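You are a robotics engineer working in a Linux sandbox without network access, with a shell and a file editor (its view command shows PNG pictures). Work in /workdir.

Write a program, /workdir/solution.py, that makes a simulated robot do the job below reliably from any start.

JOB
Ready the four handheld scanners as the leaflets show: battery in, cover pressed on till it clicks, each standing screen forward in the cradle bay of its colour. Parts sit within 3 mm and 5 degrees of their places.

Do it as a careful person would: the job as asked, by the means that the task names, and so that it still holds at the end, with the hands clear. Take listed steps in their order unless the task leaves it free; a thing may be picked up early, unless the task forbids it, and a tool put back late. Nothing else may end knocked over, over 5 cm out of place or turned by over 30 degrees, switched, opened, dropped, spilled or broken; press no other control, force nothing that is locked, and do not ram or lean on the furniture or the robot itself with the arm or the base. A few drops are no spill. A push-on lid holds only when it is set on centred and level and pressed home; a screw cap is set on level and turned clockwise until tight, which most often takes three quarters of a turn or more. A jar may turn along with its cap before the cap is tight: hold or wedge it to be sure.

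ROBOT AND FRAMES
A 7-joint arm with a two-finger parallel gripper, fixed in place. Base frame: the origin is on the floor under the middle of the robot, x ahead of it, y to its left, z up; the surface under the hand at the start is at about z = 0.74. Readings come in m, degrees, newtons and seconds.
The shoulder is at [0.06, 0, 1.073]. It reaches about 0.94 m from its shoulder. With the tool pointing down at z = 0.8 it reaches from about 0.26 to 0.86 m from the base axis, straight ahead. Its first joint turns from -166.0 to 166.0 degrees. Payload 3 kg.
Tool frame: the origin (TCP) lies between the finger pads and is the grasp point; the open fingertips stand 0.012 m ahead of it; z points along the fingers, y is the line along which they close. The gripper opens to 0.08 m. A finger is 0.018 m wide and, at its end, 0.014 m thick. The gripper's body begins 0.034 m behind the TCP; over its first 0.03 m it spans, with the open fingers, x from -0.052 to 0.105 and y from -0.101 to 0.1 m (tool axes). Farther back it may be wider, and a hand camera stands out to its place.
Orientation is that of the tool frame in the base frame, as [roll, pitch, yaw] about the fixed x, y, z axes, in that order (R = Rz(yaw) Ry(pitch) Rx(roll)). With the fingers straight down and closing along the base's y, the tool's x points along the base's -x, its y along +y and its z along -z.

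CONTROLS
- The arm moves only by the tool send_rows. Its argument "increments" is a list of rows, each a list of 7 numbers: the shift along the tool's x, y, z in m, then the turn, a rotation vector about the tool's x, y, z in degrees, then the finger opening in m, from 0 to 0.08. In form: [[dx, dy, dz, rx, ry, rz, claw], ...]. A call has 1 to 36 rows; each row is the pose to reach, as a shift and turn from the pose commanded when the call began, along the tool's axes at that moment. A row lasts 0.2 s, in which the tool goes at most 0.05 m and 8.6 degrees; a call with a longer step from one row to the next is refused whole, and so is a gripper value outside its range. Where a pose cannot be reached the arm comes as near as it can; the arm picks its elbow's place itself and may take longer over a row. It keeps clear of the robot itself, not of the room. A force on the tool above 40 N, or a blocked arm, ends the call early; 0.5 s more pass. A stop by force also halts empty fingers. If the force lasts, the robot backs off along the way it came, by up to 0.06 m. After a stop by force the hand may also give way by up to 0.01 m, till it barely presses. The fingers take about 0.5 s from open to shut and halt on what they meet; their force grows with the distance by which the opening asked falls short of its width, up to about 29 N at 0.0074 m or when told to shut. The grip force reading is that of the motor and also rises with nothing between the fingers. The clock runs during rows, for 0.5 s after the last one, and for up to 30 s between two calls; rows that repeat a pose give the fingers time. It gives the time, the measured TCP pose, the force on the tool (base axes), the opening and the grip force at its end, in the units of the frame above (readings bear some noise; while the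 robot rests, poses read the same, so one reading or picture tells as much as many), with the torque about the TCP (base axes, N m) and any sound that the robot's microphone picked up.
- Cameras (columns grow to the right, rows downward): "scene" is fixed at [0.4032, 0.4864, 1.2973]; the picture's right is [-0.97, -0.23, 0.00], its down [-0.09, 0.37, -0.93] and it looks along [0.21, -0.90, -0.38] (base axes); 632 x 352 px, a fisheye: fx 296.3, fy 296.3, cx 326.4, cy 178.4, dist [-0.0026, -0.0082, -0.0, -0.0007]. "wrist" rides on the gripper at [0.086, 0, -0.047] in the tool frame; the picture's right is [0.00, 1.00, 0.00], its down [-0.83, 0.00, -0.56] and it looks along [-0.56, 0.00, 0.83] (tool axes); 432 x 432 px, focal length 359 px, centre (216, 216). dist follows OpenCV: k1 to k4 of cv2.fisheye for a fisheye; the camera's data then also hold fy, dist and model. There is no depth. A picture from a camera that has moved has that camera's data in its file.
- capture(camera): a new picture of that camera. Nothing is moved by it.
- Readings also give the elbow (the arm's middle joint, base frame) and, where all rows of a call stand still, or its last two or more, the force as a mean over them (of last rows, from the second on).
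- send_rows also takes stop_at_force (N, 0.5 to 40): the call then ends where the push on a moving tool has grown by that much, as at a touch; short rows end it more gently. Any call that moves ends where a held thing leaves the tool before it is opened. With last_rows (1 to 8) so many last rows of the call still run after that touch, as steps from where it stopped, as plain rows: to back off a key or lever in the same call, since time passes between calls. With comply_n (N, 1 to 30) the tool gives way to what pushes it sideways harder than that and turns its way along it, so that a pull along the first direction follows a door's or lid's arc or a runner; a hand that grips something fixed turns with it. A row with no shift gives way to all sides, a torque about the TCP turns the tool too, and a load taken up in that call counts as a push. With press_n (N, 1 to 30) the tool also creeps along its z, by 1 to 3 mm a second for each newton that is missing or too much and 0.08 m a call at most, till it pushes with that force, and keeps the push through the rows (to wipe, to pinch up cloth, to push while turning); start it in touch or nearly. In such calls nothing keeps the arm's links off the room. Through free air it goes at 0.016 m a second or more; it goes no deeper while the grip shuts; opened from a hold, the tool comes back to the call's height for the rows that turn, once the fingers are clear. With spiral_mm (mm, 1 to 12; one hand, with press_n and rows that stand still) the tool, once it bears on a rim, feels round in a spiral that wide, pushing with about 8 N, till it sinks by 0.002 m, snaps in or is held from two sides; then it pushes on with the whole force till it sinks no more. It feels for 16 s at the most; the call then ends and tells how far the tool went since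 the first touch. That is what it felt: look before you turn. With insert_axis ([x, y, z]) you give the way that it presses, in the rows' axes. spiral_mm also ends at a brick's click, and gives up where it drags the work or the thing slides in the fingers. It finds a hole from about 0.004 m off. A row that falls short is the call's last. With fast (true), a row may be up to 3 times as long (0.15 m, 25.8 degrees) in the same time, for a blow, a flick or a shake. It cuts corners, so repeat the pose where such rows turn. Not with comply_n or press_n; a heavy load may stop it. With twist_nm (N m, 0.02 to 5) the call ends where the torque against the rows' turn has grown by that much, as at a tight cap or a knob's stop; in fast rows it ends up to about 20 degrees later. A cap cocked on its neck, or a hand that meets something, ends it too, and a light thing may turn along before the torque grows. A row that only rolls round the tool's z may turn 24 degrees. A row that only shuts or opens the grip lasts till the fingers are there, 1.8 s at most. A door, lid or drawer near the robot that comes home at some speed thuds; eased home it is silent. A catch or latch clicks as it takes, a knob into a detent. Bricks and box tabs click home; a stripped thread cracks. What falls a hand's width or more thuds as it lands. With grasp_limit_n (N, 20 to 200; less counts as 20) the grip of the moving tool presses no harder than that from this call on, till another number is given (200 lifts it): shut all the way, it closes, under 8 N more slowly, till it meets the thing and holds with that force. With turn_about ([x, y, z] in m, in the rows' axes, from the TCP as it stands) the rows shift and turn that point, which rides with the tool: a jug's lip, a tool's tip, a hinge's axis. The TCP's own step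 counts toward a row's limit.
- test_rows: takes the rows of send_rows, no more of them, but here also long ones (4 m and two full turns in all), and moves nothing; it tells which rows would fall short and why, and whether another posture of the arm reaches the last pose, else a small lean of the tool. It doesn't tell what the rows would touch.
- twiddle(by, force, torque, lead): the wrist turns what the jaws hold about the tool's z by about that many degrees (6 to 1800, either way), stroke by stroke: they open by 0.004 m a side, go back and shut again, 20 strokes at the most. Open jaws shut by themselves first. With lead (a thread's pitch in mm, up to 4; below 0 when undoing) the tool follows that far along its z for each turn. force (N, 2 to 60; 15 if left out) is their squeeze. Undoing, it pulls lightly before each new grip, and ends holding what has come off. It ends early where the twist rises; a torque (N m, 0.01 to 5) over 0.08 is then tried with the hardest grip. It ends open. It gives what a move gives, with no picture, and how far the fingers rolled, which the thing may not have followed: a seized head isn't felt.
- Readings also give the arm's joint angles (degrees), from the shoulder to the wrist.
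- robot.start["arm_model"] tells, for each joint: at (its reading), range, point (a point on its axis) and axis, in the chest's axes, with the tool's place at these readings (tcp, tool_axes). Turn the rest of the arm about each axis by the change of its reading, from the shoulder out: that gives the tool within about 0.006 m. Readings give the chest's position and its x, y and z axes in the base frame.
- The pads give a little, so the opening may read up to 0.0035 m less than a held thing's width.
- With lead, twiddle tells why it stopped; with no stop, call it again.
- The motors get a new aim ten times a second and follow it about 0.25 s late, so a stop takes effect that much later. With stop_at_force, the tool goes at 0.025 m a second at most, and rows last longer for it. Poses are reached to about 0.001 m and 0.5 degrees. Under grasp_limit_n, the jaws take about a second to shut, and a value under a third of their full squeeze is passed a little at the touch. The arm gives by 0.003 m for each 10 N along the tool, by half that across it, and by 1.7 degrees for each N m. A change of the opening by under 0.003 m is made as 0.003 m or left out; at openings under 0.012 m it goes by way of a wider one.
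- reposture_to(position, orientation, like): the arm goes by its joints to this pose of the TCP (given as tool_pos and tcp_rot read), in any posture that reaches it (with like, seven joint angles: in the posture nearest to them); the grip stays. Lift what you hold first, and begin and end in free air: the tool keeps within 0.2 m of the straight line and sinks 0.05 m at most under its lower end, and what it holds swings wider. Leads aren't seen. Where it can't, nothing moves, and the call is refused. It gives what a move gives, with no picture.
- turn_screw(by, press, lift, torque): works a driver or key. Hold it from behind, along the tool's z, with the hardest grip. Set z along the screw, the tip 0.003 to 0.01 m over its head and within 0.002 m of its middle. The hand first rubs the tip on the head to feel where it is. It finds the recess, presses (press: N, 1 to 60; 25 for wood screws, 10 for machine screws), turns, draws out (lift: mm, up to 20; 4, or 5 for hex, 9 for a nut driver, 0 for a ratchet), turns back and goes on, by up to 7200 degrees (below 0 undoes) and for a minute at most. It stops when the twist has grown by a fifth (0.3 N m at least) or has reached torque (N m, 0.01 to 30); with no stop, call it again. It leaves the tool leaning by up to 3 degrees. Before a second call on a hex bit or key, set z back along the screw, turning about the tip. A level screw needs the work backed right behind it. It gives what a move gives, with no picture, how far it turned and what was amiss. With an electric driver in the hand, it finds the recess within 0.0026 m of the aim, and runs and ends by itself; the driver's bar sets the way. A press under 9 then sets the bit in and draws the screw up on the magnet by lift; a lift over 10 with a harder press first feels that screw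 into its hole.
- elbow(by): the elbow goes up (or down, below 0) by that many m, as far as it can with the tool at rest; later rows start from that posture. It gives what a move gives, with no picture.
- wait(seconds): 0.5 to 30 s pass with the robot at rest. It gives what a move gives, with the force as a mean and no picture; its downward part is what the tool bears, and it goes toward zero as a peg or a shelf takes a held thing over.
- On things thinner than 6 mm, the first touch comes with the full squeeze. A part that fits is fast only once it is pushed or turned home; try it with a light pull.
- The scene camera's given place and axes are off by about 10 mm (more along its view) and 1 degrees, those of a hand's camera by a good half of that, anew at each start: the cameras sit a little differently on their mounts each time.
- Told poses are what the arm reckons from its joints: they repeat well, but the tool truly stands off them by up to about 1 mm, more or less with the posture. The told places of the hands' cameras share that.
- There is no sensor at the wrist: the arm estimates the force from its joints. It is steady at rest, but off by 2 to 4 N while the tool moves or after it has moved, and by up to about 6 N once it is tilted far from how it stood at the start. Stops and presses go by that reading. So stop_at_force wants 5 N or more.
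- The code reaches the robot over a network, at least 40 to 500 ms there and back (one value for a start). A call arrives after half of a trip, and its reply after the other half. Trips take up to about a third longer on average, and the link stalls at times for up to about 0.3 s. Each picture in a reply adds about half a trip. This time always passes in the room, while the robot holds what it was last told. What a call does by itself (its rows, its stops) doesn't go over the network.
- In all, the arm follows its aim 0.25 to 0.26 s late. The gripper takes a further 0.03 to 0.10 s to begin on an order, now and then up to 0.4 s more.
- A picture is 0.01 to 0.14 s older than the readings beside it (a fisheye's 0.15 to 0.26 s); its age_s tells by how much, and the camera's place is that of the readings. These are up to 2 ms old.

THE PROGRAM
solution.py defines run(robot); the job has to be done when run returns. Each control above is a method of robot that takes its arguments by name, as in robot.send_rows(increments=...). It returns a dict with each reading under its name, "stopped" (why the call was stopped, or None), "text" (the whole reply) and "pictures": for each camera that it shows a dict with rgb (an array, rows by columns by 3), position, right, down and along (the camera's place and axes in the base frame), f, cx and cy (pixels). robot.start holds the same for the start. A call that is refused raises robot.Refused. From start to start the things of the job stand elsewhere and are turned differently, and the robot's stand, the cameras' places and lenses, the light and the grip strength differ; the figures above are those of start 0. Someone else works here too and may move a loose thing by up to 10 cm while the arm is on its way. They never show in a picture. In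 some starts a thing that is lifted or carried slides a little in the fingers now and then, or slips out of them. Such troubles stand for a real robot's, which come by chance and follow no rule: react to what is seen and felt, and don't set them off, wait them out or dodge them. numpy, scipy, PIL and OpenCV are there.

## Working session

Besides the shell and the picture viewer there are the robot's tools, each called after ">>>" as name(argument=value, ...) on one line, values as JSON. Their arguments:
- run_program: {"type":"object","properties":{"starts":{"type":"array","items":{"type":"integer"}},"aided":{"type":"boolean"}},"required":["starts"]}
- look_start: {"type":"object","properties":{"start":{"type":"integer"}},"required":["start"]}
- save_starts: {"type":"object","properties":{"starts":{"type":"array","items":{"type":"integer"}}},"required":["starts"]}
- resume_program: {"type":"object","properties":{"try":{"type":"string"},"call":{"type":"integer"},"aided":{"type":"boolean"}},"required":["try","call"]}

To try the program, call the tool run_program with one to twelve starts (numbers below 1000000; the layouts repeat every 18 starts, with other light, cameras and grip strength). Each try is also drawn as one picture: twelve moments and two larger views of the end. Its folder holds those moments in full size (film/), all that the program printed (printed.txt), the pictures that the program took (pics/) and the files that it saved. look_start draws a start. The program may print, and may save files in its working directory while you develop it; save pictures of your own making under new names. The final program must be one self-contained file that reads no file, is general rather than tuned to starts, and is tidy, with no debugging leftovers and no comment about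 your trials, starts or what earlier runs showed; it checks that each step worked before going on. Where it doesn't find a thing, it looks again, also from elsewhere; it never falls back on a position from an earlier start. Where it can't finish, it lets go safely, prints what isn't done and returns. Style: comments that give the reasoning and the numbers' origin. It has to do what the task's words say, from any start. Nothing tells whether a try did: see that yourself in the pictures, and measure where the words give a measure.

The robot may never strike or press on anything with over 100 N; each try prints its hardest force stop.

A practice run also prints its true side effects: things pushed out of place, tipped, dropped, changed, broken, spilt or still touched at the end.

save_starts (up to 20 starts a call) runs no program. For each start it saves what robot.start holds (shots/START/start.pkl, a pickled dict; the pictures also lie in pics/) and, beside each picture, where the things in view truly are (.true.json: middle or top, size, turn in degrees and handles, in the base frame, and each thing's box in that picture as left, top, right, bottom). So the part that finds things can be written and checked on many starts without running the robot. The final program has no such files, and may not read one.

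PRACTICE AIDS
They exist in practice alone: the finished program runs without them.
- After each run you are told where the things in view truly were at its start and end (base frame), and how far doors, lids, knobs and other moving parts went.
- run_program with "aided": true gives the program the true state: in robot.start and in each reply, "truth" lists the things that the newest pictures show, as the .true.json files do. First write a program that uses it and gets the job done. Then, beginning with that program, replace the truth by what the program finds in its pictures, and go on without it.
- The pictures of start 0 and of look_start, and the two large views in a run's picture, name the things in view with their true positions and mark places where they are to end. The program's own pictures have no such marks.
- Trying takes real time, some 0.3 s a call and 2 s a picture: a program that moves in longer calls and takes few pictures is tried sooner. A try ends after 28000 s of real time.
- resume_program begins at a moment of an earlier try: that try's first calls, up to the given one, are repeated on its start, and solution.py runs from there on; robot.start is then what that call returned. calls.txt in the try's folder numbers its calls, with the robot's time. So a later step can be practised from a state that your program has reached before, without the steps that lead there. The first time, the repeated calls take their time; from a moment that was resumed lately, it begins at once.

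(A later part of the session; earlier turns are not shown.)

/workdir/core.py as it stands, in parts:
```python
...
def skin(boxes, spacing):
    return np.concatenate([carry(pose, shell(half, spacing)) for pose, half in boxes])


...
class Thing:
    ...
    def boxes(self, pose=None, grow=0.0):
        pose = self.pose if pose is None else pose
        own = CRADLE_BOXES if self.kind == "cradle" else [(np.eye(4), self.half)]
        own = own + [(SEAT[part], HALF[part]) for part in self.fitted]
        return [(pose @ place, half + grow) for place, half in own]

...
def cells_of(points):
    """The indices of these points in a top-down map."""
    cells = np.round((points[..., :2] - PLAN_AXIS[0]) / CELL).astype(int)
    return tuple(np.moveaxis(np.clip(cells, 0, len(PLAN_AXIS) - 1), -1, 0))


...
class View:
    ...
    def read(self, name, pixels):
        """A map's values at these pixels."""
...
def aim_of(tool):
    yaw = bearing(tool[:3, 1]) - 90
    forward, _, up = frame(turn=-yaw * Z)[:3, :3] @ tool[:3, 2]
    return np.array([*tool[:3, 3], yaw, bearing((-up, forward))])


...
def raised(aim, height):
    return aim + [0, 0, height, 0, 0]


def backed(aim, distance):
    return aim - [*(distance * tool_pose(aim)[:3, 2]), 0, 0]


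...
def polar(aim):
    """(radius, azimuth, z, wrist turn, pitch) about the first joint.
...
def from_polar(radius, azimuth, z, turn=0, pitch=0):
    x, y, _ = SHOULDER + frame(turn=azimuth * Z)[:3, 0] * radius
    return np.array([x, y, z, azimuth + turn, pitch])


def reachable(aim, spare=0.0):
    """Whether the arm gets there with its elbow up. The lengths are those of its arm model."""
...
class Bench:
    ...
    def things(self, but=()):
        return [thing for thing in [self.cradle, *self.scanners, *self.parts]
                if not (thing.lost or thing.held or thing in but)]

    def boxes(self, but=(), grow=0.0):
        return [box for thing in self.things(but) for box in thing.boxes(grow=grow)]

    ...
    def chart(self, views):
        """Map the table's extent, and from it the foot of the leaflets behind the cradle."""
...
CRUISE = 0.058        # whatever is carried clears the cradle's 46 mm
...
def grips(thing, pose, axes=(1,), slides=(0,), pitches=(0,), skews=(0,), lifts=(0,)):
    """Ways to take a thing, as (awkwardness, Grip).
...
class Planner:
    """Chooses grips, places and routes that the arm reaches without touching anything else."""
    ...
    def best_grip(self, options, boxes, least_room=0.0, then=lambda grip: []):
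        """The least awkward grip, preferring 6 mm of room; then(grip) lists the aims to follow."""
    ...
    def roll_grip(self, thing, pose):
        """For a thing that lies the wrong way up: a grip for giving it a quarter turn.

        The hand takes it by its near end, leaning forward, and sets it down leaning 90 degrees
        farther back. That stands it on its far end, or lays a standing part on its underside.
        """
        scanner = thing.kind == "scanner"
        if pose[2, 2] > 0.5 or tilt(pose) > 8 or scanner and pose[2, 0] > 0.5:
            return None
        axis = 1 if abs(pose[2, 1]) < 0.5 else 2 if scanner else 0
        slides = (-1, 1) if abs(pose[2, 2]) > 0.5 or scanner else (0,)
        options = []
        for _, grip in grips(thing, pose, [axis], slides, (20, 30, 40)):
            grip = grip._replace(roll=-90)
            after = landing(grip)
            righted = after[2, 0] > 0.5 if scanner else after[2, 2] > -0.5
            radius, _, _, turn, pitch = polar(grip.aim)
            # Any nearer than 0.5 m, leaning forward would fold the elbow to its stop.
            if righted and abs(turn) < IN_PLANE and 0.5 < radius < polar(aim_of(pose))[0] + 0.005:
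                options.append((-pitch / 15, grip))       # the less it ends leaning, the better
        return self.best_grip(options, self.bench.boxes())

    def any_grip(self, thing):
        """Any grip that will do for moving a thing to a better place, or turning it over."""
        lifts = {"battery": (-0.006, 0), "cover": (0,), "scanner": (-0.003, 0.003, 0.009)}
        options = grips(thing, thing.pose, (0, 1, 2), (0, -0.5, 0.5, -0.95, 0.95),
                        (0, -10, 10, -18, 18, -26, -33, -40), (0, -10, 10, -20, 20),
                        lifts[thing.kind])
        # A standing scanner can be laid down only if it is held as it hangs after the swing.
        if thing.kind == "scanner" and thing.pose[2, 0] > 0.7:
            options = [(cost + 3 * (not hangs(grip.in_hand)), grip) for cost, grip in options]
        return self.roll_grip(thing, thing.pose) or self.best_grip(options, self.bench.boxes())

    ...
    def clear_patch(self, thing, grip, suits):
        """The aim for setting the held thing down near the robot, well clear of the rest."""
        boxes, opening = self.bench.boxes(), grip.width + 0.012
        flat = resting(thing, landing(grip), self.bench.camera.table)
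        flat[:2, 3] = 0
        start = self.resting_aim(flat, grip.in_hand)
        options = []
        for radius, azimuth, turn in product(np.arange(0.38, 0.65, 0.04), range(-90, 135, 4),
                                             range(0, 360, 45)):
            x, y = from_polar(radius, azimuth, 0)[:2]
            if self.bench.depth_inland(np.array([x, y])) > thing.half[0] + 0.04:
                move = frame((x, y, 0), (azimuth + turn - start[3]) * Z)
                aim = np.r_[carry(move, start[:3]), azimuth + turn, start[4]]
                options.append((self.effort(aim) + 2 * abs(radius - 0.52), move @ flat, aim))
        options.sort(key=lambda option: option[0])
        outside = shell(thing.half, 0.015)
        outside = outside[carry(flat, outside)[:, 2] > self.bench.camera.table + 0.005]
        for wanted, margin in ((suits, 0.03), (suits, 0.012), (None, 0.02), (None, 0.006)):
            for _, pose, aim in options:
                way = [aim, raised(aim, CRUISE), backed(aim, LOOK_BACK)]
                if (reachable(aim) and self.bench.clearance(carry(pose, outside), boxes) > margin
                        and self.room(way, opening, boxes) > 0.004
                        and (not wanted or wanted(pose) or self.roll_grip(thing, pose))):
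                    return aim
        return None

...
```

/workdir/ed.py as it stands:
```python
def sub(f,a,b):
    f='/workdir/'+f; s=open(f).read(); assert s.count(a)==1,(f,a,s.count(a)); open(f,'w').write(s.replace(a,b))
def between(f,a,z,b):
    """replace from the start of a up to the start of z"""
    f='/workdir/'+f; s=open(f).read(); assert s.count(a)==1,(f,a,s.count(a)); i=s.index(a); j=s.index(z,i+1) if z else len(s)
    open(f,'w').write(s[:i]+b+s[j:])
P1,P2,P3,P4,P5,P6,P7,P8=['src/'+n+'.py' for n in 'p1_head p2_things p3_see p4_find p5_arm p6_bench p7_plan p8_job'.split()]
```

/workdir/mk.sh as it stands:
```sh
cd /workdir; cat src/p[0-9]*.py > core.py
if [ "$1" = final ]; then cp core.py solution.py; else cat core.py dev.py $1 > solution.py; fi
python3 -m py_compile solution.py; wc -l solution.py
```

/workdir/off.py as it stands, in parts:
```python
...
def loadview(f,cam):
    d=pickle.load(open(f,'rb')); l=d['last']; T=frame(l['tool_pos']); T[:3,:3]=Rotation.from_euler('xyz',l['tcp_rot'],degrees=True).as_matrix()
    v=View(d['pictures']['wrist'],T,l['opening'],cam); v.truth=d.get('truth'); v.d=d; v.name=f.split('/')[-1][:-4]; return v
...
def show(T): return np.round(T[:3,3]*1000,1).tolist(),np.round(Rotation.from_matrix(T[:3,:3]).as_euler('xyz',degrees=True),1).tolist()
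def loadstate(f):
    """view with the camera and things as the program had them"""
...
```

```bash
cd /workdir && sed -n 143,300p runs/029_start2/log.txt | cut -c1-190
```

```text
FIT white scanner battery cpu 12
FETCH battery cpu 12
SET_DOWN cpu 12
SHIFT battery cpu 12
REACH_FOR battery cpu 12
SET_DOWN cpu 12
   c78 elbo 0 {'by': 0.3} t 143.2 [451.6, 228.8, 859.0] F [0.9, -0.4, -0.9] o 0.05 0.1 q [53, 8, -22, 146, 7, 26, 22] ['out of reach, approached as far as the arm can: row 1']
   c79 send 24  t 148.8 [122.0, 788.9, 838.4] F [1.2, -0.5, 0.4] o 0.0801 0.0 q [84, 64, 2, 52, -2, 64, 30] 
   c80 send 3  t 150.2 [121.5, 788.6, 837.0] F [1.6, 0.0, 1.4] o 0.0801 0.0 q [84, 64, 2, 52, -2, 64, 30] ['mean force: [1.47, 0.01, 1.5]']
  LOOK v027 c81
    face battery upright ('T', 'blue batt', [-0.6, -0.2, 1.9], 146.0, 0)
   c82 send 2  t 151.8 [121.1, 787.9, 837.6] F [2.0, 1.1, -1.2] o 0.0522 0.1 q [84, 64, 2, 52, -2, 64, 31] 
   c83 send 18 {'stop_at_force': 7} t 156.1 [120.9, 787.8, 756.8] F [-0.6, -0.7, 3.3] o 0.0522 0.1 q [85, 74, 2, 45, -3, 61, 31] 
  -> lower [0.3, 0.1, -0.1] [-0.18, 0.1]
  -> reach_for ([0.79, 85.603, 0.757, -29.919, 0.0], (0.052), (0.038))
   c84 send 2  t 157.7 [121.0, 787.7, 756.8] F [-0.5, -0.9, 3.1] o 0.0374 44.1 q [85, 74, 2, 45, -3, 61, 31] 
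   c85 send 4  t 159.2 [120.9, 787.4, 815.2] F [0.1, 0.5, 0.2] o 0.0 34.6 q [84, 67, 3, 50, -3, 63, 31] ['stopped in row 4: the held thing left the tool; the commanded pose is now the measur
!! SETBACK the battery slipped out of the fingers
RECOVER cpu 12
   c86 send 3  t 160.6 [120.8, 787.2, 841.6] F [0.9, -0.6, -0.7] o 0.0 34.2 q [84, 64, 3, 52, -3, 65, 31] 
SEEK cpu 12
INSPECT cpu 12
   c87 send 8  t 162.9 [121.0, 787.5, 980.9] F [1.0, -1.2, 0.4] o 0.0 34.4 q [84, 57, 3, 43, -3, 80, 31] 
   c88 send 10  t 165.7 [-10.2, 769.6, 1001.0] F [1.3, -0.3, 0.9] o 0.0 34.3 q [98, 48, -3, 56, -2, 75, 86] ['mean force: [0.88, -0.48, 0.66]']
  LOOK v028 c89
   c90 send 14  t 169.5 [119.3, 713.7, 1025.7] F [0.2, -0.4, 1.1] o 0.0 33.2 q [79, 40, 10, 65, -6, 83, 3] ['mean force: [0.02, -0.6, 0.89]']
  LOOK v029 c91
   c92 send 14  t 173.4 [255.7, 747.3, 1000.8] F [2.1, 0.6, 0.7] o 0.0 34.4 q [63, 50, 19, 56, -10, 76, -82] ['mean force: [1.66, 0.22, 0.66]']
  LOOK v030 c93
   c94 send 18  t 178.1 [125.6, 794.1, 1037.5] F [2.6, -1.0, 0.1] o 0.0 33.9 q [62, 40, 32, 79, -34, 44, -151] ['mean force: [2.38, -1.03, 0.23]']
  LOOK v031 c95
  -> seek []
FIT white scanner battery cpu 15
FETCH battery cpu 15
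SET_DOWN cpu 15
REACH_FOR battery cpu 15
SET_DOWN cpu 15
   c96 send 9  t 184.0 [138.9, 731.9, 843.2] F [0.5, -0.3, 0.0] o 0.0801 0.2 q [66, 52, 24, 78, -23, 55, -127] ['mean force: [0.65, -0.2, -0.23]']
  LOOK v032 c97
    face battery upturned ('T', 'blue batt', [0.4, -0.3, 1.9], -47.0, 180)
!! SETBACK there is no way to take the battery
RECOVER cpu 15
   c98 send 2  t 185.6 [138.9, 731.9, 843.2] F [0.3, -0.3, -0.1] o 0.0801 0.1 q [66, 52, 24, 78, -23, 55, -127] 
SEEK cpu 15
  -> seek []
FIT white scanner battery cpu 15
FETCH battery cpu 15
SET_DOWN cpu 15
SHIFT battery cpu 15
REACH_FOR battery cpu 15
SET_DOWN cpu 15
   c99 elbo 0 {'by': 0.3} t 186.9 [138.9, 732.4, 843.2] F [0.7, -0.1, -1.1] o 0.0801 0.1 q [73, 50, 15, 78, -14, 54, -131] ['out of reach, approached as far as the arm can: row 1']
   c100 send 4  t 188.4 [137.8, 733.0, 837.0] F [0.6, -0.4, 1.9] o 0.0801 0.0 q [73, 51, 15, 77, -15, 53, -131] ['mean force: [0.56, -0.33, 1.77]']
  LOOK v033 c101
    face battery upturned ('T', 'blue batt', [0.2, -0.2, 1.9], -47.0, 180)
   c102 send 2  t 190.3 [137.8, 733.0, 837.1] F [0.7, -0.4, 1.9] o 0.0522 0.1 q [73, 51, 15, 77, -15, 53, -131] 
   c103 send 18 {'stop_at_force': 7} t 194.7 [138.0, 732.9, 756.7] F [0.7, -1.5, 1.6] o 0.0522 0.0 q [73, 60, 14, 74, -17, 48, -130] 
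  -> lower [-0.2, 0.1, -0.2] [-0.14, 0.0]
  -> reach_for ([0.737, 83.911, 0.757, 138.432, 0.0], (0.052), (0.038))
   c104 send 2  t 196.3 [138.1, 732.9, 756.8] F [-0.3, -2.6, 0.3] o 0.0374 43.9 q [73, 60, 14, 74, -17, 48, -130] 
   c105 send 4  t 197.8 [138.4, 733.2, 813.9] F [0.0, -2.9, -0.9] o 0.0 33.1 q [73, 53, 14, 77, -15, 51, -131] ['stopped in row 4: the held thing left the tool; the commanded pose is now the
!! SETBACK the battery slipped out of the fingers
RECOVER cpu 16
   c106 send 3  t 199.1 [139.0, 733.3, 841.6] F [2.5, 0.5, -0.3] o 0.0 33.5 q [73, 51, 15, 78, -14, 53, -131] 
SEEK cpu 16
INSPECT cpu 16
   c107 send 8  t 201.4 [139.1, 733.3, 981.6] F [1.6, -0.8, 1.1] o 0.0 33.6 q [71, 41, 18, 74, -13, 67, -132] 
   c108 send 24  t 207.0 [76.8, 724.3, 1015.1] F [0.6, -1.4, 0.8] o 0.0 33.6 q [92, 40, -7, 68, 7, 78, 28] 
   c109 send 10  t 209.7 [58.2, 721.2, 1025.2] F [-0.1, 0.7, 0.2] o 0.0 33.2 q [98, 36, -14, 74, 16, 73, 73] ['mean force: [0.65, 0.42, 0.18]']
  LOOK v034 c110
   c111 send 14  t 213.6 [130.2, 652.9, 1025.9] F [-1.0, 0.0, 0.1] o 0.0 33.3 q [87, 26, -4, 87, 2, 75, -1] ['mean force: [-1.02, -0.15, 0.3]']
  LOOK v035 c112
   c113 send 14  t 217.4 [213.3, 704.2, 1025.6] F [-0.2, -1.0, -0.1] o 0.0 33.7 q [77, 35, 3, 74, -10, 72, -76] ['mean force: [-0.21, -0.92, -0.3]']
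  LOOK v036 c114
   c115 send 17  t 221.9 [138.6, 733.2, 1037.9] F [2.6, -1.1, 0.2] o 0.0 32.7 q [69, 25, 17, 98, -20, 34, -156] ['mean force: [2.56, -0.77, 0.08]']
  LOOK v037 c116
  -> seek []
FIT white scanner battery cpu 19
FETCH battery cpu 19
SET_DOWN cpu 19
REACH_FOR battery cpu 19
SET_DOWN cpu 19
   c117 send 9  t 227.9 [138.8, 732.0, 842.8] F [0.6, 0.7, 0.8] o 0.0794 0.0 q [74, 50, 13, 78, -12, 54, -133] ['mean force: [0.77, -0.07, 1.05]']
  LOOK v038 c118
    face battery upturned ('T', 'blue batt', [-0.2, -0.7, 1.9], -47.0, 180)
!! SETBACK there is no way to take the battery
RECOVER cpu 19
   c119 send 2  t 229.4 [138.8, 732.0, 842.8] F [0.7, 0.7, 0.8] o 0.0794 0.0 q [74, 50, 13, 78, -12, 54, -133] 
SEEK cpu 19
  -> seek []
FIT white scanner battery cpu 19
FETCH battery cpu 19
SET_DOWN cpu 19
SHIFT battery cpu 19
REACH_FOR battery cpu 19
SET_DOWN cpu 19
   c120 send 4  t 231.2 [138.3, 733.2, 836.5] F [0.8, 0.2, 1.0] o 0.0794 0.0 q [75, 51, 12, 77, -12, 53, -132] ['mean force: [0.74, 0.01, 1.04]']
  LOOK v039 c121
    face battery upturned ('T', 'blue batt', [-0.3, -1.0, 1.9], -47.0, 180)
   c122 send 2  t 232.8 [138.3, 733.1, 836.6] F [1.4, 0.5, 0.4] o 0.0525 0.1 q [75, 51, 12, 78, -12, 53, -132] 
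   c123 send 17 {'stop_at_force': 7} t 236.9 [138.5, 733.1, 757.3] F [-0.6, -0.3, 1.9] o 0.0525 0.1 q [75, 59, 12, 74, -14, 47, -131] 
  -> lower [-0.2, 0.1, 0.4] [0.1, -0.3]
  -> reach_for ([0.737, 83.871, 0.757, 138.033, 0.0], (0.052), (0.038))
   c124 send 2  t 238.1 [138.1, 733.1, 757.6] F [-0.6, -1.1, 1.7] o 0.0374 43.7 q [75, 59, 12, 75, -14, 47, -131] 
   c125 send 4  t 239.6 [137.9, 733.4, 815.8] F [0.1, -0.6, -2.0] o 0.0374 43.6 q [74, 53, 13, 77, -14, 51, -131] 
SET_DOWN cpu 19
   c126 send 10  t 242.7 [97.3, 538.8, 815.6] F [1.4, 0.3, 0.0] o 0.0374 44.0 q [62, 26, 23, 128, -21, 28, -165] 
  LOOK v040 c127
   c128 send 24 {'stop_at_force': 7} t 248.8 [97.7, 538.8, 768.5] F [0.6, 0.3, 0.6] o 0.0374 43.5 q [64, 33, 19, 126, -26, 24, -162] 
   c129 send 8 {'stop_at_force': 7} t 251.1 [97.1, 538.5, 757.4] F [0.6, 0.5, 2.7] o 0.0374 43.8 q [65, 35, 18, 126, -27, 23, -161] ["stopped in row 8: the force on the tool changed by as mu
  -> lower [-0.6, -0.2, 2.5] [-0.2, -0.2]
   c130 send 2  t 252.2 [97.2, 538.5, 757.4] F [0.8, 0.4, 2.1] o 0.0504 0.0 q [65, 35, 18, 126, -27, 23, -161] 
   c131 send 4  t 253.8 [97.0, 538.2, 837.2] F [2.0, -0.2, 0.4] o 0.0504 0.0 q [58, 24, 26, 129, -20, 31, -166] 
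  LOOK v041 c132
    face battery upturned ('T', 'blue batt', [-0.4, -0.5, 1.9], -4.0, 180)
REACH_FOR battery cpu 20
SET_DOWN cpu 20
   c133 elbo 0 {'by': 0.3} t 255.9 [96.9, 538.4, 837.3] F [0.6, -1.3, 0.4] o 0.0504 0.0 q [84, 21, 2, 130, -1, 29, -179] ['out of reach, approached as far as the arm can: row 1']
   c134 send 24  t 261.4 [93.4, 498.5, 868.1] F [1.0, 0.1, 0.5] o 0.0801 0.1 q [113, 13, -26, 138, 11, 31, -22] 
   c135 send 5  t 263.1 [93.0, 495.3, 870.0] F [1.8, 0.0, -0.2] o 0.0801 0.1 q [115, 13, -27, 138, 12, 31, -8] ['mean force: [1.6, 0.17, -0.04]']
   c136 elbo 0 {'by': 0.3} t 264.2 [93.0, 495.3, 870.0] F [1.9, 0.1, -0.1] o 0.0801 0.1 q [115, 13, -27, 138, 12, 31, -8] ['out of reach, approached as far as the arm can: row 1']
   c137 elbo 0 {'by': 0.3} t 265.2 [93.0, 495.3, 870.0] F [1.7, 0.0, -0.1] o 0.0801 0.1 q [115, 13, -27, 138, 12, 31, -8] ['out of reach, approached as far as the arm can: row 1']
   c138 send 6  t 267.2 [93.7, 495.3, 840.3] F [0.0, -0.5, 0.2] o 0.0801 0.1 q [96, 17, -2, 146, 43, -4, -34] ['mean force: [0.04, -0.83, 0.73]']
  LOOK v042 c139
   c140 send 2  t 268.9 [93.0, 494.7, 840.3] F [0.5, -0.6, 0.6] o 0.0522 0.0 q [97, 16, -2, 146, 43, -4, -34] 
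   c141 send 17 {'stop_at_force': 7} t 273.0 [95.2, 521.8, 765.3] F [1.1, -0.9, 0.9] o 0.0522 0.1 q [82, 33, 12, 137, 41, -12, -37] 
  -> lower [0.3, -0.0, 0.0] [-0.04, 0.0]
  -> reach_for ([0.523, 86.174, 0.765, -0.399, 20.0], (0.052), (0.038))
   c142 send 2  t 274.4 [95.2, 521.8, 765.3] F [1.2, -0.9, 0.3] o 0.0367 43.8 q [82, 33, 12, 137, 41, -13, -37] 
   c143 send 4  t 275.9 [94.8, 522.3, 823.8] F [1.4, 0.3, -1.0] o 0.0367 44.2 q [95, 22, -2, 141, 42, -3, -34] 
SET_DOWN cpu 20
   c144 send 4  t 278.1 [96.6, 521.8, 823.2] F [0.9, -1.9, -0.9] o 0.0367 44.0 q [95, 22, -1, 141, 42, -4, -34] ['mean force: [0.96, -1.62, -1.02]']
  LOOK v043 c145
   c146 send 24 {'stop_at_force': 7} t 284.2 [96.4, 521.8, 775.0] F [-0.5, -0.4, 1.0] o 0.0367 44.3 q [83, 31, 10, 138, 41, -11, -36] 
   c147 send 7 {'stop_at_force': 7} t 286.3 [97.1, 522.0, 765.5] F [2.6, -1.1, 5.0] o 0.0367 44.3 q [82, 33, 12, 137, 40, -13, -36] 
  -> lower [0.6, 0.3, 2.2] [-0.17, 0.2]
   c148 send 2  t 287.4 [97.0, 521.9, 765.1] F [2.5, -1.9, 0.1] o 0.0497 0.1 q [80, 33, 13, 138, 39, -13, -36] 
   c149 send 4  t 289.0 [95.5, 494.8, 840.4] F [0.9, -1.1, 0.2] o 0.0497 0.0 q [95, 16, -1, 146, 44, -4, -36] 
  LOOK v044 c150
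REACH_FOR battery cpu 21
SET_DOWN cpu 21
   c151 send 6  t 291.6 [94.3, 494.5, 870.1] F [1.3, 0.7, -0.9] o 0.0798 0.0 q [124, 14, -37, 138, 16, 31, -11] ['mean force: [1.51, 0.56, -1.17]']
   c152 elbo 0 {'by': 0.3} t 292.6 [94.3, 494.6, 870.1] F [1.2, 0.7, -0.9] o 0.0798 0.0 q [124, 14, -37, 138, 16, 31, -11] ['out of reach, approached as far as the arm can: row 1']
   c153 elbo 0 {'by': 0.3} t 293.6 [94.3, 494.6, 870.1] F [1.3, 0.8, -0.9] o 0.0798 0.1 q [124, 14, -37, 138, 16, 31, -11] ['out of reach, approached as far as the arm can: row 1']
   c154 send 6  t 295.6 [93.9, 495.7, 841.2] F [1.9, -1.0, 2.0] o 0.0798 0.0 q [102, 17, -7, 145, 53, -2, -42] ['mean force: [1.78, -1.13, 1.92]']
  LOOK v045 c155
   c156 send 2  t 297.3 [93.6, 495.3, 840.3] F [2.1, -0.3, 1.7] o 0.0518 0.0 q [102, 17, -7, 145, 53, -2, -43] 
   c157 send 17 {'stop_at_force': 7} t 301.4 [96.1, 523.0, 765.7] F [1.9, -0.7, 0.6] o 0.0518 0.0 q [81, 34, 15, 134, 56, -13, -50] 
  -> lower [-0.0, 0.3, 0.4] [-0.28, 0.1]
  -> reach_for ([0.524, 86.048, 0.765, -0.533, 20.0], (0.052), (0.038))
   c158 send 2  t 303.0 [96.0, 523.0, 765.7] F [1.8, -0.9, 0.5] o 0.0367 43.8 q [81, 34, 15, 134, 56, -13, -50] 
   c159 send 4  t 304.5 [95.9, 522.9, 824.1] F [1.5, -0.1, -1.0] o 0.0367 44.7 q [100, 23, -5, 139, 54, -2, -44] 
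SET_DOWN cpu 22
   c160 send 4  t 306.7 [96.7, 522.1, 823.6] F [1.9, 0.0, -0.8] o 0.0367 43.6 q [99, 22, -4, 139, 54, -2, -44] ['mean force: [1.8, -0.06, -0.99]']
  LOOK v046 c161
   c162 send 24 {'stop_at_force': 7} t 312.8 [96.9, 521.5, 777.1] F [1.4, -0.3, 0.8] o 0.0367 43.9 q [82, 31, 13, 135, 56, -11, -51] 
   c163 send 8 {'stop_at_force': 7} t 315.1 [96.3, 521.6, 765.4] F [1.1, -0.1, 6.2] o 0.0367 44.1 q [79, 34, 16, 135, 55, -14, -51] 
  -> lower [-0.2, -0.1, 2.1] [-0.27, 0.4]
```

```bash
cd /workdir && cat dev.py | cut -c1-260
```

```text
# ===== development logging =====
import pickle as _pk, time as _tm, os as _os
_LOG=open('log.txt','w'); _T={'truth':{},'n':0,'calls':0,'cpu':_tm.process_time()}
def L(*a):
    _LOG.write(' '.join(str(x) for x in a).replace('np.float64','')+'\n'); _LOG.flush()
def _r(x,k=1,m=1000): return np.round(np.array(x,float)*m,k).tolist()
def _show(T): return _r(T[:3,3]),_r(Rotation.from_matrix(T[:3,:3]).as_euler('xyz',degrees=True),1,1)
_STD=('time','tool_pos','tcp_rot','wrist_force','moment','opening','finger_force','joint angles','elbow','chest position','chest axes',"joints allow a turn about the tool's z of")
class _R:
    def __init__(s,r): s._r=r; s.start=r.start; s.Refused=r.Refused
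    def __getattr__(s,n):
        def f(**k):
            if _T['calls']>1000: raise RuntimeError('too many calls')
            rep=getattr(s._r,n)(**k); _T['calls']+=1
            if n!='capture': _T.setdefault('all',[]).append((n,k,{a:b for a,b in rep.items() if a not in('pictures','truth')}))
            if n=='capture': _T['cap']=rep
            else:
                extra=[l for l in rep['text'].split('\n') if l.split(':')[0] not in _STD]
                L('   c%d'%_T['calls'],n[:4],len(k.get('increments',[])),{a:b for a,b in k.items() if a!='increments'} or '','t',rep['time'],_r(rep['tool_pos']),'F',rep['wrist_force'],'o',rep['opening'],rep['finger_force'],'q',np.round(rep['joint angles']).ast
            return rep
        return f
_look=Job.look
def look(s):
    v=_look(s); _T['n']+=1; cap=_T['cap']
    cap['last']={k:x for k,x in s.arm.reply.items() if k not in('pictures','truth')}
    cap['state']=dict(camera=dict(vars(s.camera)),held=s.held and s.held.name,in_hand=s.in_hand,things=[(t.kind,t.colour,t.pose,list(t.fitted),t.lost,t.docked) for t in [s.bench.cradle,*s.bench.scanners,*s.bench.parts]])
    _pk.dump(cap,open('v%03d.pkl'%_T['n'],'wb')); L('  LOOK v%03d'%_T['n'],'c%d'%_T['calls']); _moved(s,cap); return v
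Job.look=look
def _moved(s,cap):
    """say when the truth differs from the belief: moved things and slides"""
    ts=cap.get('truth') or []
    if not ts: return
    if s.held:
        p=s.arm.tool@s.in_hand; key={'battery':'blue','cover':'cover'}.get(s.held.kind,s.held.colour)
        c=[t for t in ts if key in t['name']]
        if c:
            t=min(c,key=lambda t:np.linalg.norm(p[:3,3]-t['centre'])); d=s.arm.tool[:3,:3].T@(np.array(t['centre'])-p[:3,3]); dt=t['tilt']-angle(p[:3,2],Z)
            if np.linalg.norm(d)>0.003 or abs(dt)>2.5: L('  ?? HELD',s.held.name,'truly off by',_r(d),'tilt %.0f vs %.0f'%(t['tilt'],angle(p[:3,2],Z)))
def _truth(pose):
    ts=_T['cap'].get('truth') or []
    if not ts: return ''
    t=min(ts,key=lambda t:np.linalg.norm(pose[:3,3]-t['centre'])); return 'T',t['name'][:9],_r(pose[:3,3]-t['centre']),t.get('yaw'),t.get('tilt')
_refine=refine
def refine(view,thing,start,leeway,*a,**k):
    p,m=_refine(view,thing,start,leeway,*a,**k)
    import sys
    who=sys._getframe(1).f_code.co_name
    if who not in('search','<listcomp>','measure_part') and not (who=='contradicted' and m.quality>0.85 and gap(p,start)<0.003):
        L('    fit',who,thing.name,'q %.2f seen %.2f'%(m.quality,m.seen),'d',_show(inv(start)@p),_truth(p))
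    return p,m
def _wrap(cls,name,after=None):
    f=getattr(cls,name)
    def g(s,*a,**k):
        L(name.upper(),*[x.name if isinstance(x,Thing) else x for x in a if isinstance(x,(Thing,str))],'cpu %.0f'%(_tm.process_time()-_T['cpu']))
        try: r=f(s,*a,**k)
        except Setback as e:
            if not getattr(e,'told',0): L('!! SETBACK',e); e.told=1
            raise
        if after: L('  ->',name,after(s,r))
        return r
    setattr(cls,name,g)
for _n in('fit','fetch','shift','set_down','dock','raise_up','recover','check_seat','line_up','turn_on_tail','inspect'): _wrap(Job,_n)
_wrap(Job,'calibrate',lambda s,r:(_show(s.camera.error),s.camera.table))
_wrap(Job,'get_bearings',lambda s,r:(s.bench.missing(),_show(s.bench.cradle.pose),s.bench.bays))
_wrap(Job,'seek',lambda s,r:s.bench.missing())
_wrap(Job,'reach_for',lambda s,r:(_r(polar(r.aim),3,1),r.opening,r.width))
for _n in('measure_part','measure_hang'): _wrap(Job,_n,lambda s,r:(True,_show(s.in_hand),0))
_lower=Job.lower
def lower(s,aim,*a,**k):
    r=_lower(s,aim,*a,**k); L('  -> lower',_r(s.arm.aim[:3]-aim[:3]),_r([wrap(s.arm.aim[3]-aim[3]),s.arm.aim[4]-aim[4]],2,1)); return r
Job.lower=lower
_run=run
def run(robot):
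    try: _run(_R(robot))
    finally: _pk.dump(_T.get('all'),open('calls.pkl','wb'))
    L('END cpu %.0f'%(_tm.process_time()-_T['cpu']))
_up=upturned
def upturned(view,part):
    r=_up(view,part); L('    face',part.name,'upturned' if r else 'upright',_truth(part.pose) if _T['cap'].get('truth') else ''); return r
```

```bash
cd /workdir && cat > tmp/e2.py <<'E'
exec(open('/workdir/off.py').read())
R='runs/029_start2/'
v,b=loadstate(R+'v043.pkl')
v0,b0=loadstate(R+'v020.pkl')
views=[loadview(R+'v%03d.pkl'%k,b0.camera) for k in range(1,10)]
print([np.round(polar(aim_of(w.tool)),2).tolist() for w in views])
views=[w for w in views if abs(polar(aim_of(w.tool))[0]-0.41)<0.01]
b0.chart(views); b.inland,b.feet=b0.inland,b0.feet
class A: aim=aim_of(v.tool); opening=claw=0.037
pl=Planner(b,A())
bat=[p for p in b.parts if p.kind=='battery'][0]
print(show(bat.pose)); g=pl.roll_grip(bat,bat.pose); print(g)
bat.held=True
for t in b.things(): print(t.name,np.round(polar(aim_of(t.pose))[:2],2))
import time
for pitch in (20,30,40):
  for _,g in grips(bat,bat.pose,[1],(-1,1),(pitch,)):
    g=g._replace(roll=-90)
    if abs(polar(g.aim)[3])<10 and polar(g.aim)[0]<polar(aim_of(bat.pose))[0] and g.opening>0.05:
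        t=time.time(); a=pl.clear_patch(bat,g,None); print(pitch,reachable(g.aim),None if a is None else np.round(polar(a),3),time.time()-t)
im=np.clip(b.inland*2000,0,120).astype(np.uint8); im=cv2.cvtColor(im,cv2.COLOR_GRAY2BGR)
im[cells_of(skin(b.boxes(),0.003))]=(0,0,255)
cv2.imwrite('tmp/a.png',cv2.resize(im[::-1,::-1],(900,900),interpolation=cv2.INTER_NEAREST))
E
python3 tmp/e2.py
```

```text
[[0.41, 80.07, 1.04, -0.27, 0.3], [0.41, 99.96, 1.04, 0.04, -0.0], [0.41, 60.0, 1.04, 0.1, -0.1], [0.41, 40.03, 1.04, -0.02, -0.2], [0.41, 20.02, 1.04, -0.02, -0.1], [0.41, -0.0, 1.04, 0.2, 0.0], [0.41, -19.88, 1.04, -0.12, 0.1], [0.47, 56.37, 0.88, -80.55, -10.0], [0.4, 59.48, 0.88, -24.01, 18.1]]
([96.1, 538.8, 749.9], [-180.0, -0.0, 85.8])
Grip(aim=array([ 0.09489465,  0.52182823,  0.76527381, 85.77551128, 20.        ]), opening=np.float64(0.052), width=np.float64(0.038), in_hand=array([[-9.39692624e-01,  1.65151211e-09,  3.42020134e-01,
        -1.07232289e-02],
       [-6.33735219e-18, -1.00000000e+00,  4.82869781e-09,
         2.29363195e-11],
       [ 3.42020134e-01,  4.53749163e-09,  9.39692624e-01,
         2.02428457e-02],
       [ 0.00000000e+00,  0.00000000e+00,  0.00000000e+00,
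         1.00000000e+00]]), skew=0, roll=-90)
cradle [ 0.79 51.61]
yellow scanner [ 0.47 55.24]
red scanner [ 0.59 72.6 ]
green scanner [ 0.46 30.1 ]
white scanner [ 0.72 65.38]
cover [ 0.69 42.75]
cover [ 0.7  31.84]
cover [ 0.75 25.92]
cover [ 0.72 16.57]
20 True [  0.435  10.      0.787   0.    -70.   ] 0.18397188186645508
30 False [  0.476  90.      0.787   0.    -60.   ] 0.1298830509185791
40 False [  0.516  90.      0.787   0.    -50.   ] 0.12082386016845703
```

View /workdir/tmp/a.png

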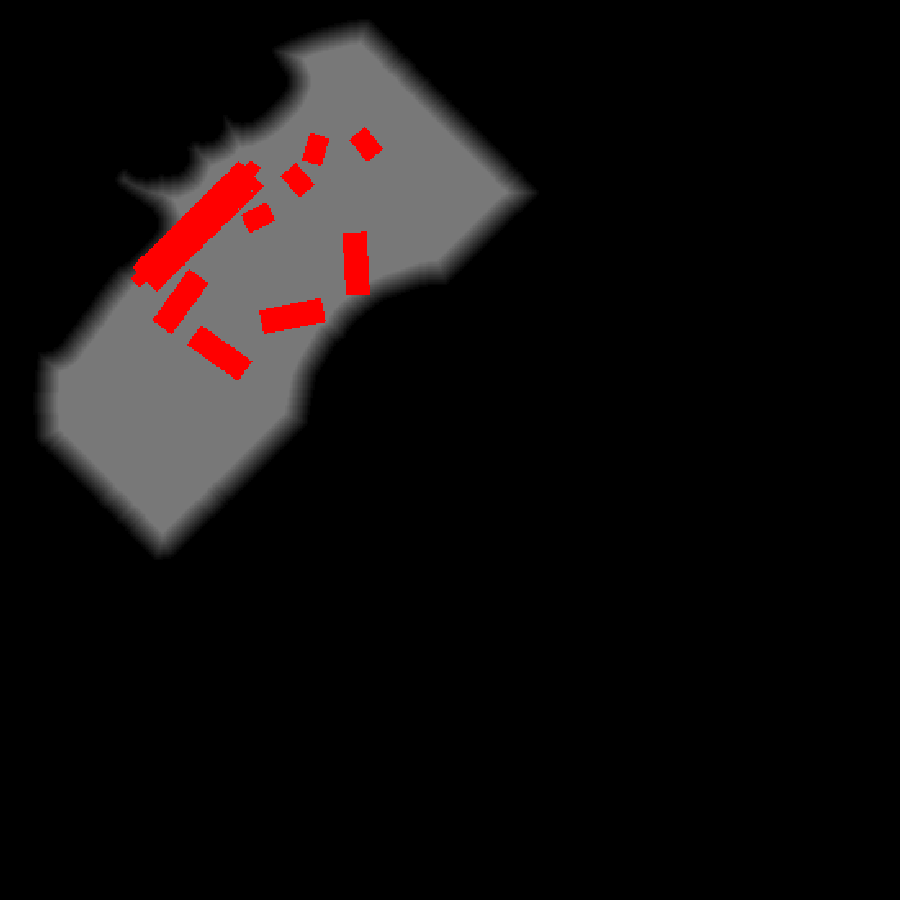

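```bash
cd /workdir && cat > tmp/e3.py <<'E'
exec(open('/workdir/off.py').read())
for h in (0.024,0.06,0.14):
  for p in (20,30,40,-50,-60,-70):
    rs=[r for r in np.arange(0.3,0.9,0.005) if all(reachable(backed(from_polar(r,0,0.741+h,0,p),b)) for b in (0,0.045,0.08)) and reachable(raised(from_polar(r,0,0.741+h,0,p),CRUISE))]
    print(h,p,(round(rs[0],3),round(rs[-1],3)) if rs else None)
E
python3 tmp/e3.py; grep -h -A0 "reach_for" runs/02[1-9]*/log.txt runs/01[5-9]*/log.txt | grep -- "->" | awk -F'[][,]' '$6+0>19{printf "%.0f ", $6}' | tr ' ' '\n' | sort | uniq -c; cat inj2.py | cut -c1-240
```

```text
0.024 20 (np.float64(0.395), np.float64(0.85))
0.024 30 (np.float64(0.53), np.float64(0.87))
0.024 40 (np.float64(0.66), np.float64(0.88))
0.024 -50 (np.float64(0.3), np.float64(0.545))
0.024 -60 (np.float64(0.3), np.float64(0.5))
0.024 -70 (np.float64(0.3), np.float64(0.46))
0.06 20 (np.float64(0.345), np.float64(0.855))
0.06 30 (np.float64(0.495), np.float64(0.875))
0.06 40 (np.float64(0.63), np.float64(0.89))
0.06 -50 (np.float64(0.3), np.float64(0.545))
0.06 -60 (np.float64(0.3), np.float64(0.505))
0.06 -70 (np.float64(0.3), np.float64(0.465))
0.14 20 (np.float64(0.3), np.float64(0.86))
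0.14 30 (np.float64(0.315), np.float64(0.885))
0.14 40 (np.float64(0.55), np.float64(0.9))
0.14 -50 (np.float64(0.3), np.float64(0.545))
0.14 -60 (np.float64(0.3), np.float64(0.505))
0.14 -70 (np.float64(0.3), np.float64(0.47))
     78 20
     33 30
# ===== fault injection (development only) =====
import random as _rnd
_J={'top':0,'blind':False}
_up2=upturned
def upturned(view,part):
    r=_up2(view,part)
    return (part.pose[2,2]<0) if _J['blind'] else r
_work=Job.work
def work(s):
    if 'seed' not in _J:
        _J['seed']=1; _rnd.seed(int(s.arm.robot.start['pictures']['wrist']['rgb'].astype(int).sum())); s.attempt(s.seek)
        for kind in ('battery','cover'):
            part=_rnd.choice([p for p in s.bench.loose(kind) if s.plan.plain_grip(p)]); part.pose=part.pose@frame(turn=180*X); _J['blind']=True
            L('!! INJECT upturn',kind); s.attempt(s.shift,part,partial(s.plan.plain_grip,part)); _J['blind']=False; L('!! INJECT done')
    _work(s)
Job.work=work
_raise=Job.raise_up
def raise_up(s,scanner):
    _raise(s,scanner)
    if _J['top']<2 and _rnd.random()<0.6:
        _J['top']+=1; d=_rnd.choice((-22,-22,-22,15)); L('!! INJECT topple',scanner.name,d)
        a=s.arm.aim.copy(); a[4]+=d; s.move([raised(s.arm.aim,0.01),raised(a,0.01)]); s.arm.grip(0.07); s.move([backed(s.arm.aim,0.05)]) if 0 else None; s.arm.grip(0); s.check_hold()
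Job.raise_up=raise_up
```

```bash
cd /workdir && cat > tmp/e.py <<'E'
exec(open('/workdir/ed.py').read())
sub(P7,"slides, (20, 30, 40)):","slides, (20, 25, 30, 40)):")
sub(P7,'''        """Any grip that will do for moving a thing to a better place, or turning it over."""
''','''        """Any grip that will do for moving a thing to a better place, or turning it over."""
        grip = self.roll_grip(thing, thing.pose)
        if grip:      # without room to set it down, the turn has to wait till the table is emptier
            return grip if self.clear_patch(thing, grip, None) is not None else None
''')
sub(P7,"return self.roll_grip(thing, thing.pose) or self.best_grip(options, self.bench.boxes())","return self.best_grip(options, self.bench.boxes())")
sub(P7,"boxes, opening = self.bench.boxes(), grip.width + 0.012","boxes, opening = self.bench.boxes([thing]), grip.width + 0.012")
E
python3 tmp/e.py && sed -i 's/for pitch in (20,30,40):/for pitch in (20,25,30,40):/' tmp/e2.py && python3 tmp/e2.py | tail -22 | cut -c1-150
```

```text
([96.1, 538.8, 749.9], [-180.0, -0.0, 85.8])
Grip(aim=array([ 0.09489465,  0.52182823,  0.76559857, 85.77551128, 25.        ]), opening=np.float64(0.052), width=np.float64(0.038), in_hand=array([
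        -8.78089185e-03],
       [ 7.50273086e-18, -1.00000000e+00,  4.82869781e-09,
         2.29363195e-11],
       [ 4.22618253e-01,  4.37628635e-09,  9.06307791e-01,
         2.13947437e-02],
       [ 0.00000000e+00,  0.00000000e+00,  0.00000000e+00,
         1.00000000e+00]]), skew=0, roll=-90)
cradle [ 0.79 51.61]
yellow scanner [ 0.47 55.24]
red scanner [ 0.59 72.6 ]
green scanner [ 0.46 30.1 ]
white scanner [ 0.72 65.38]
cover [ 0.69 42.75]
cover [ 0.7  31.84]
cover [ 0.75 25.92]
cover [ 0.72 16.57]
20 True [  0.435  10.      0.787   0.    -70.   ] 0.17591452598571777
25 True [  0.476  90.      0.787   0.    -65.   ] 0.12559890747070312
30 False [  0.476  90.      0.787   0.    -60.   ] 0.12841153144836426
40 False [  0.516  90.      0.787   0.    -50.   ] 0.12676787376403809
```

```bash
cd /workdir && sh mk.sh inj2.py
```

```text
2119 solution.py
```

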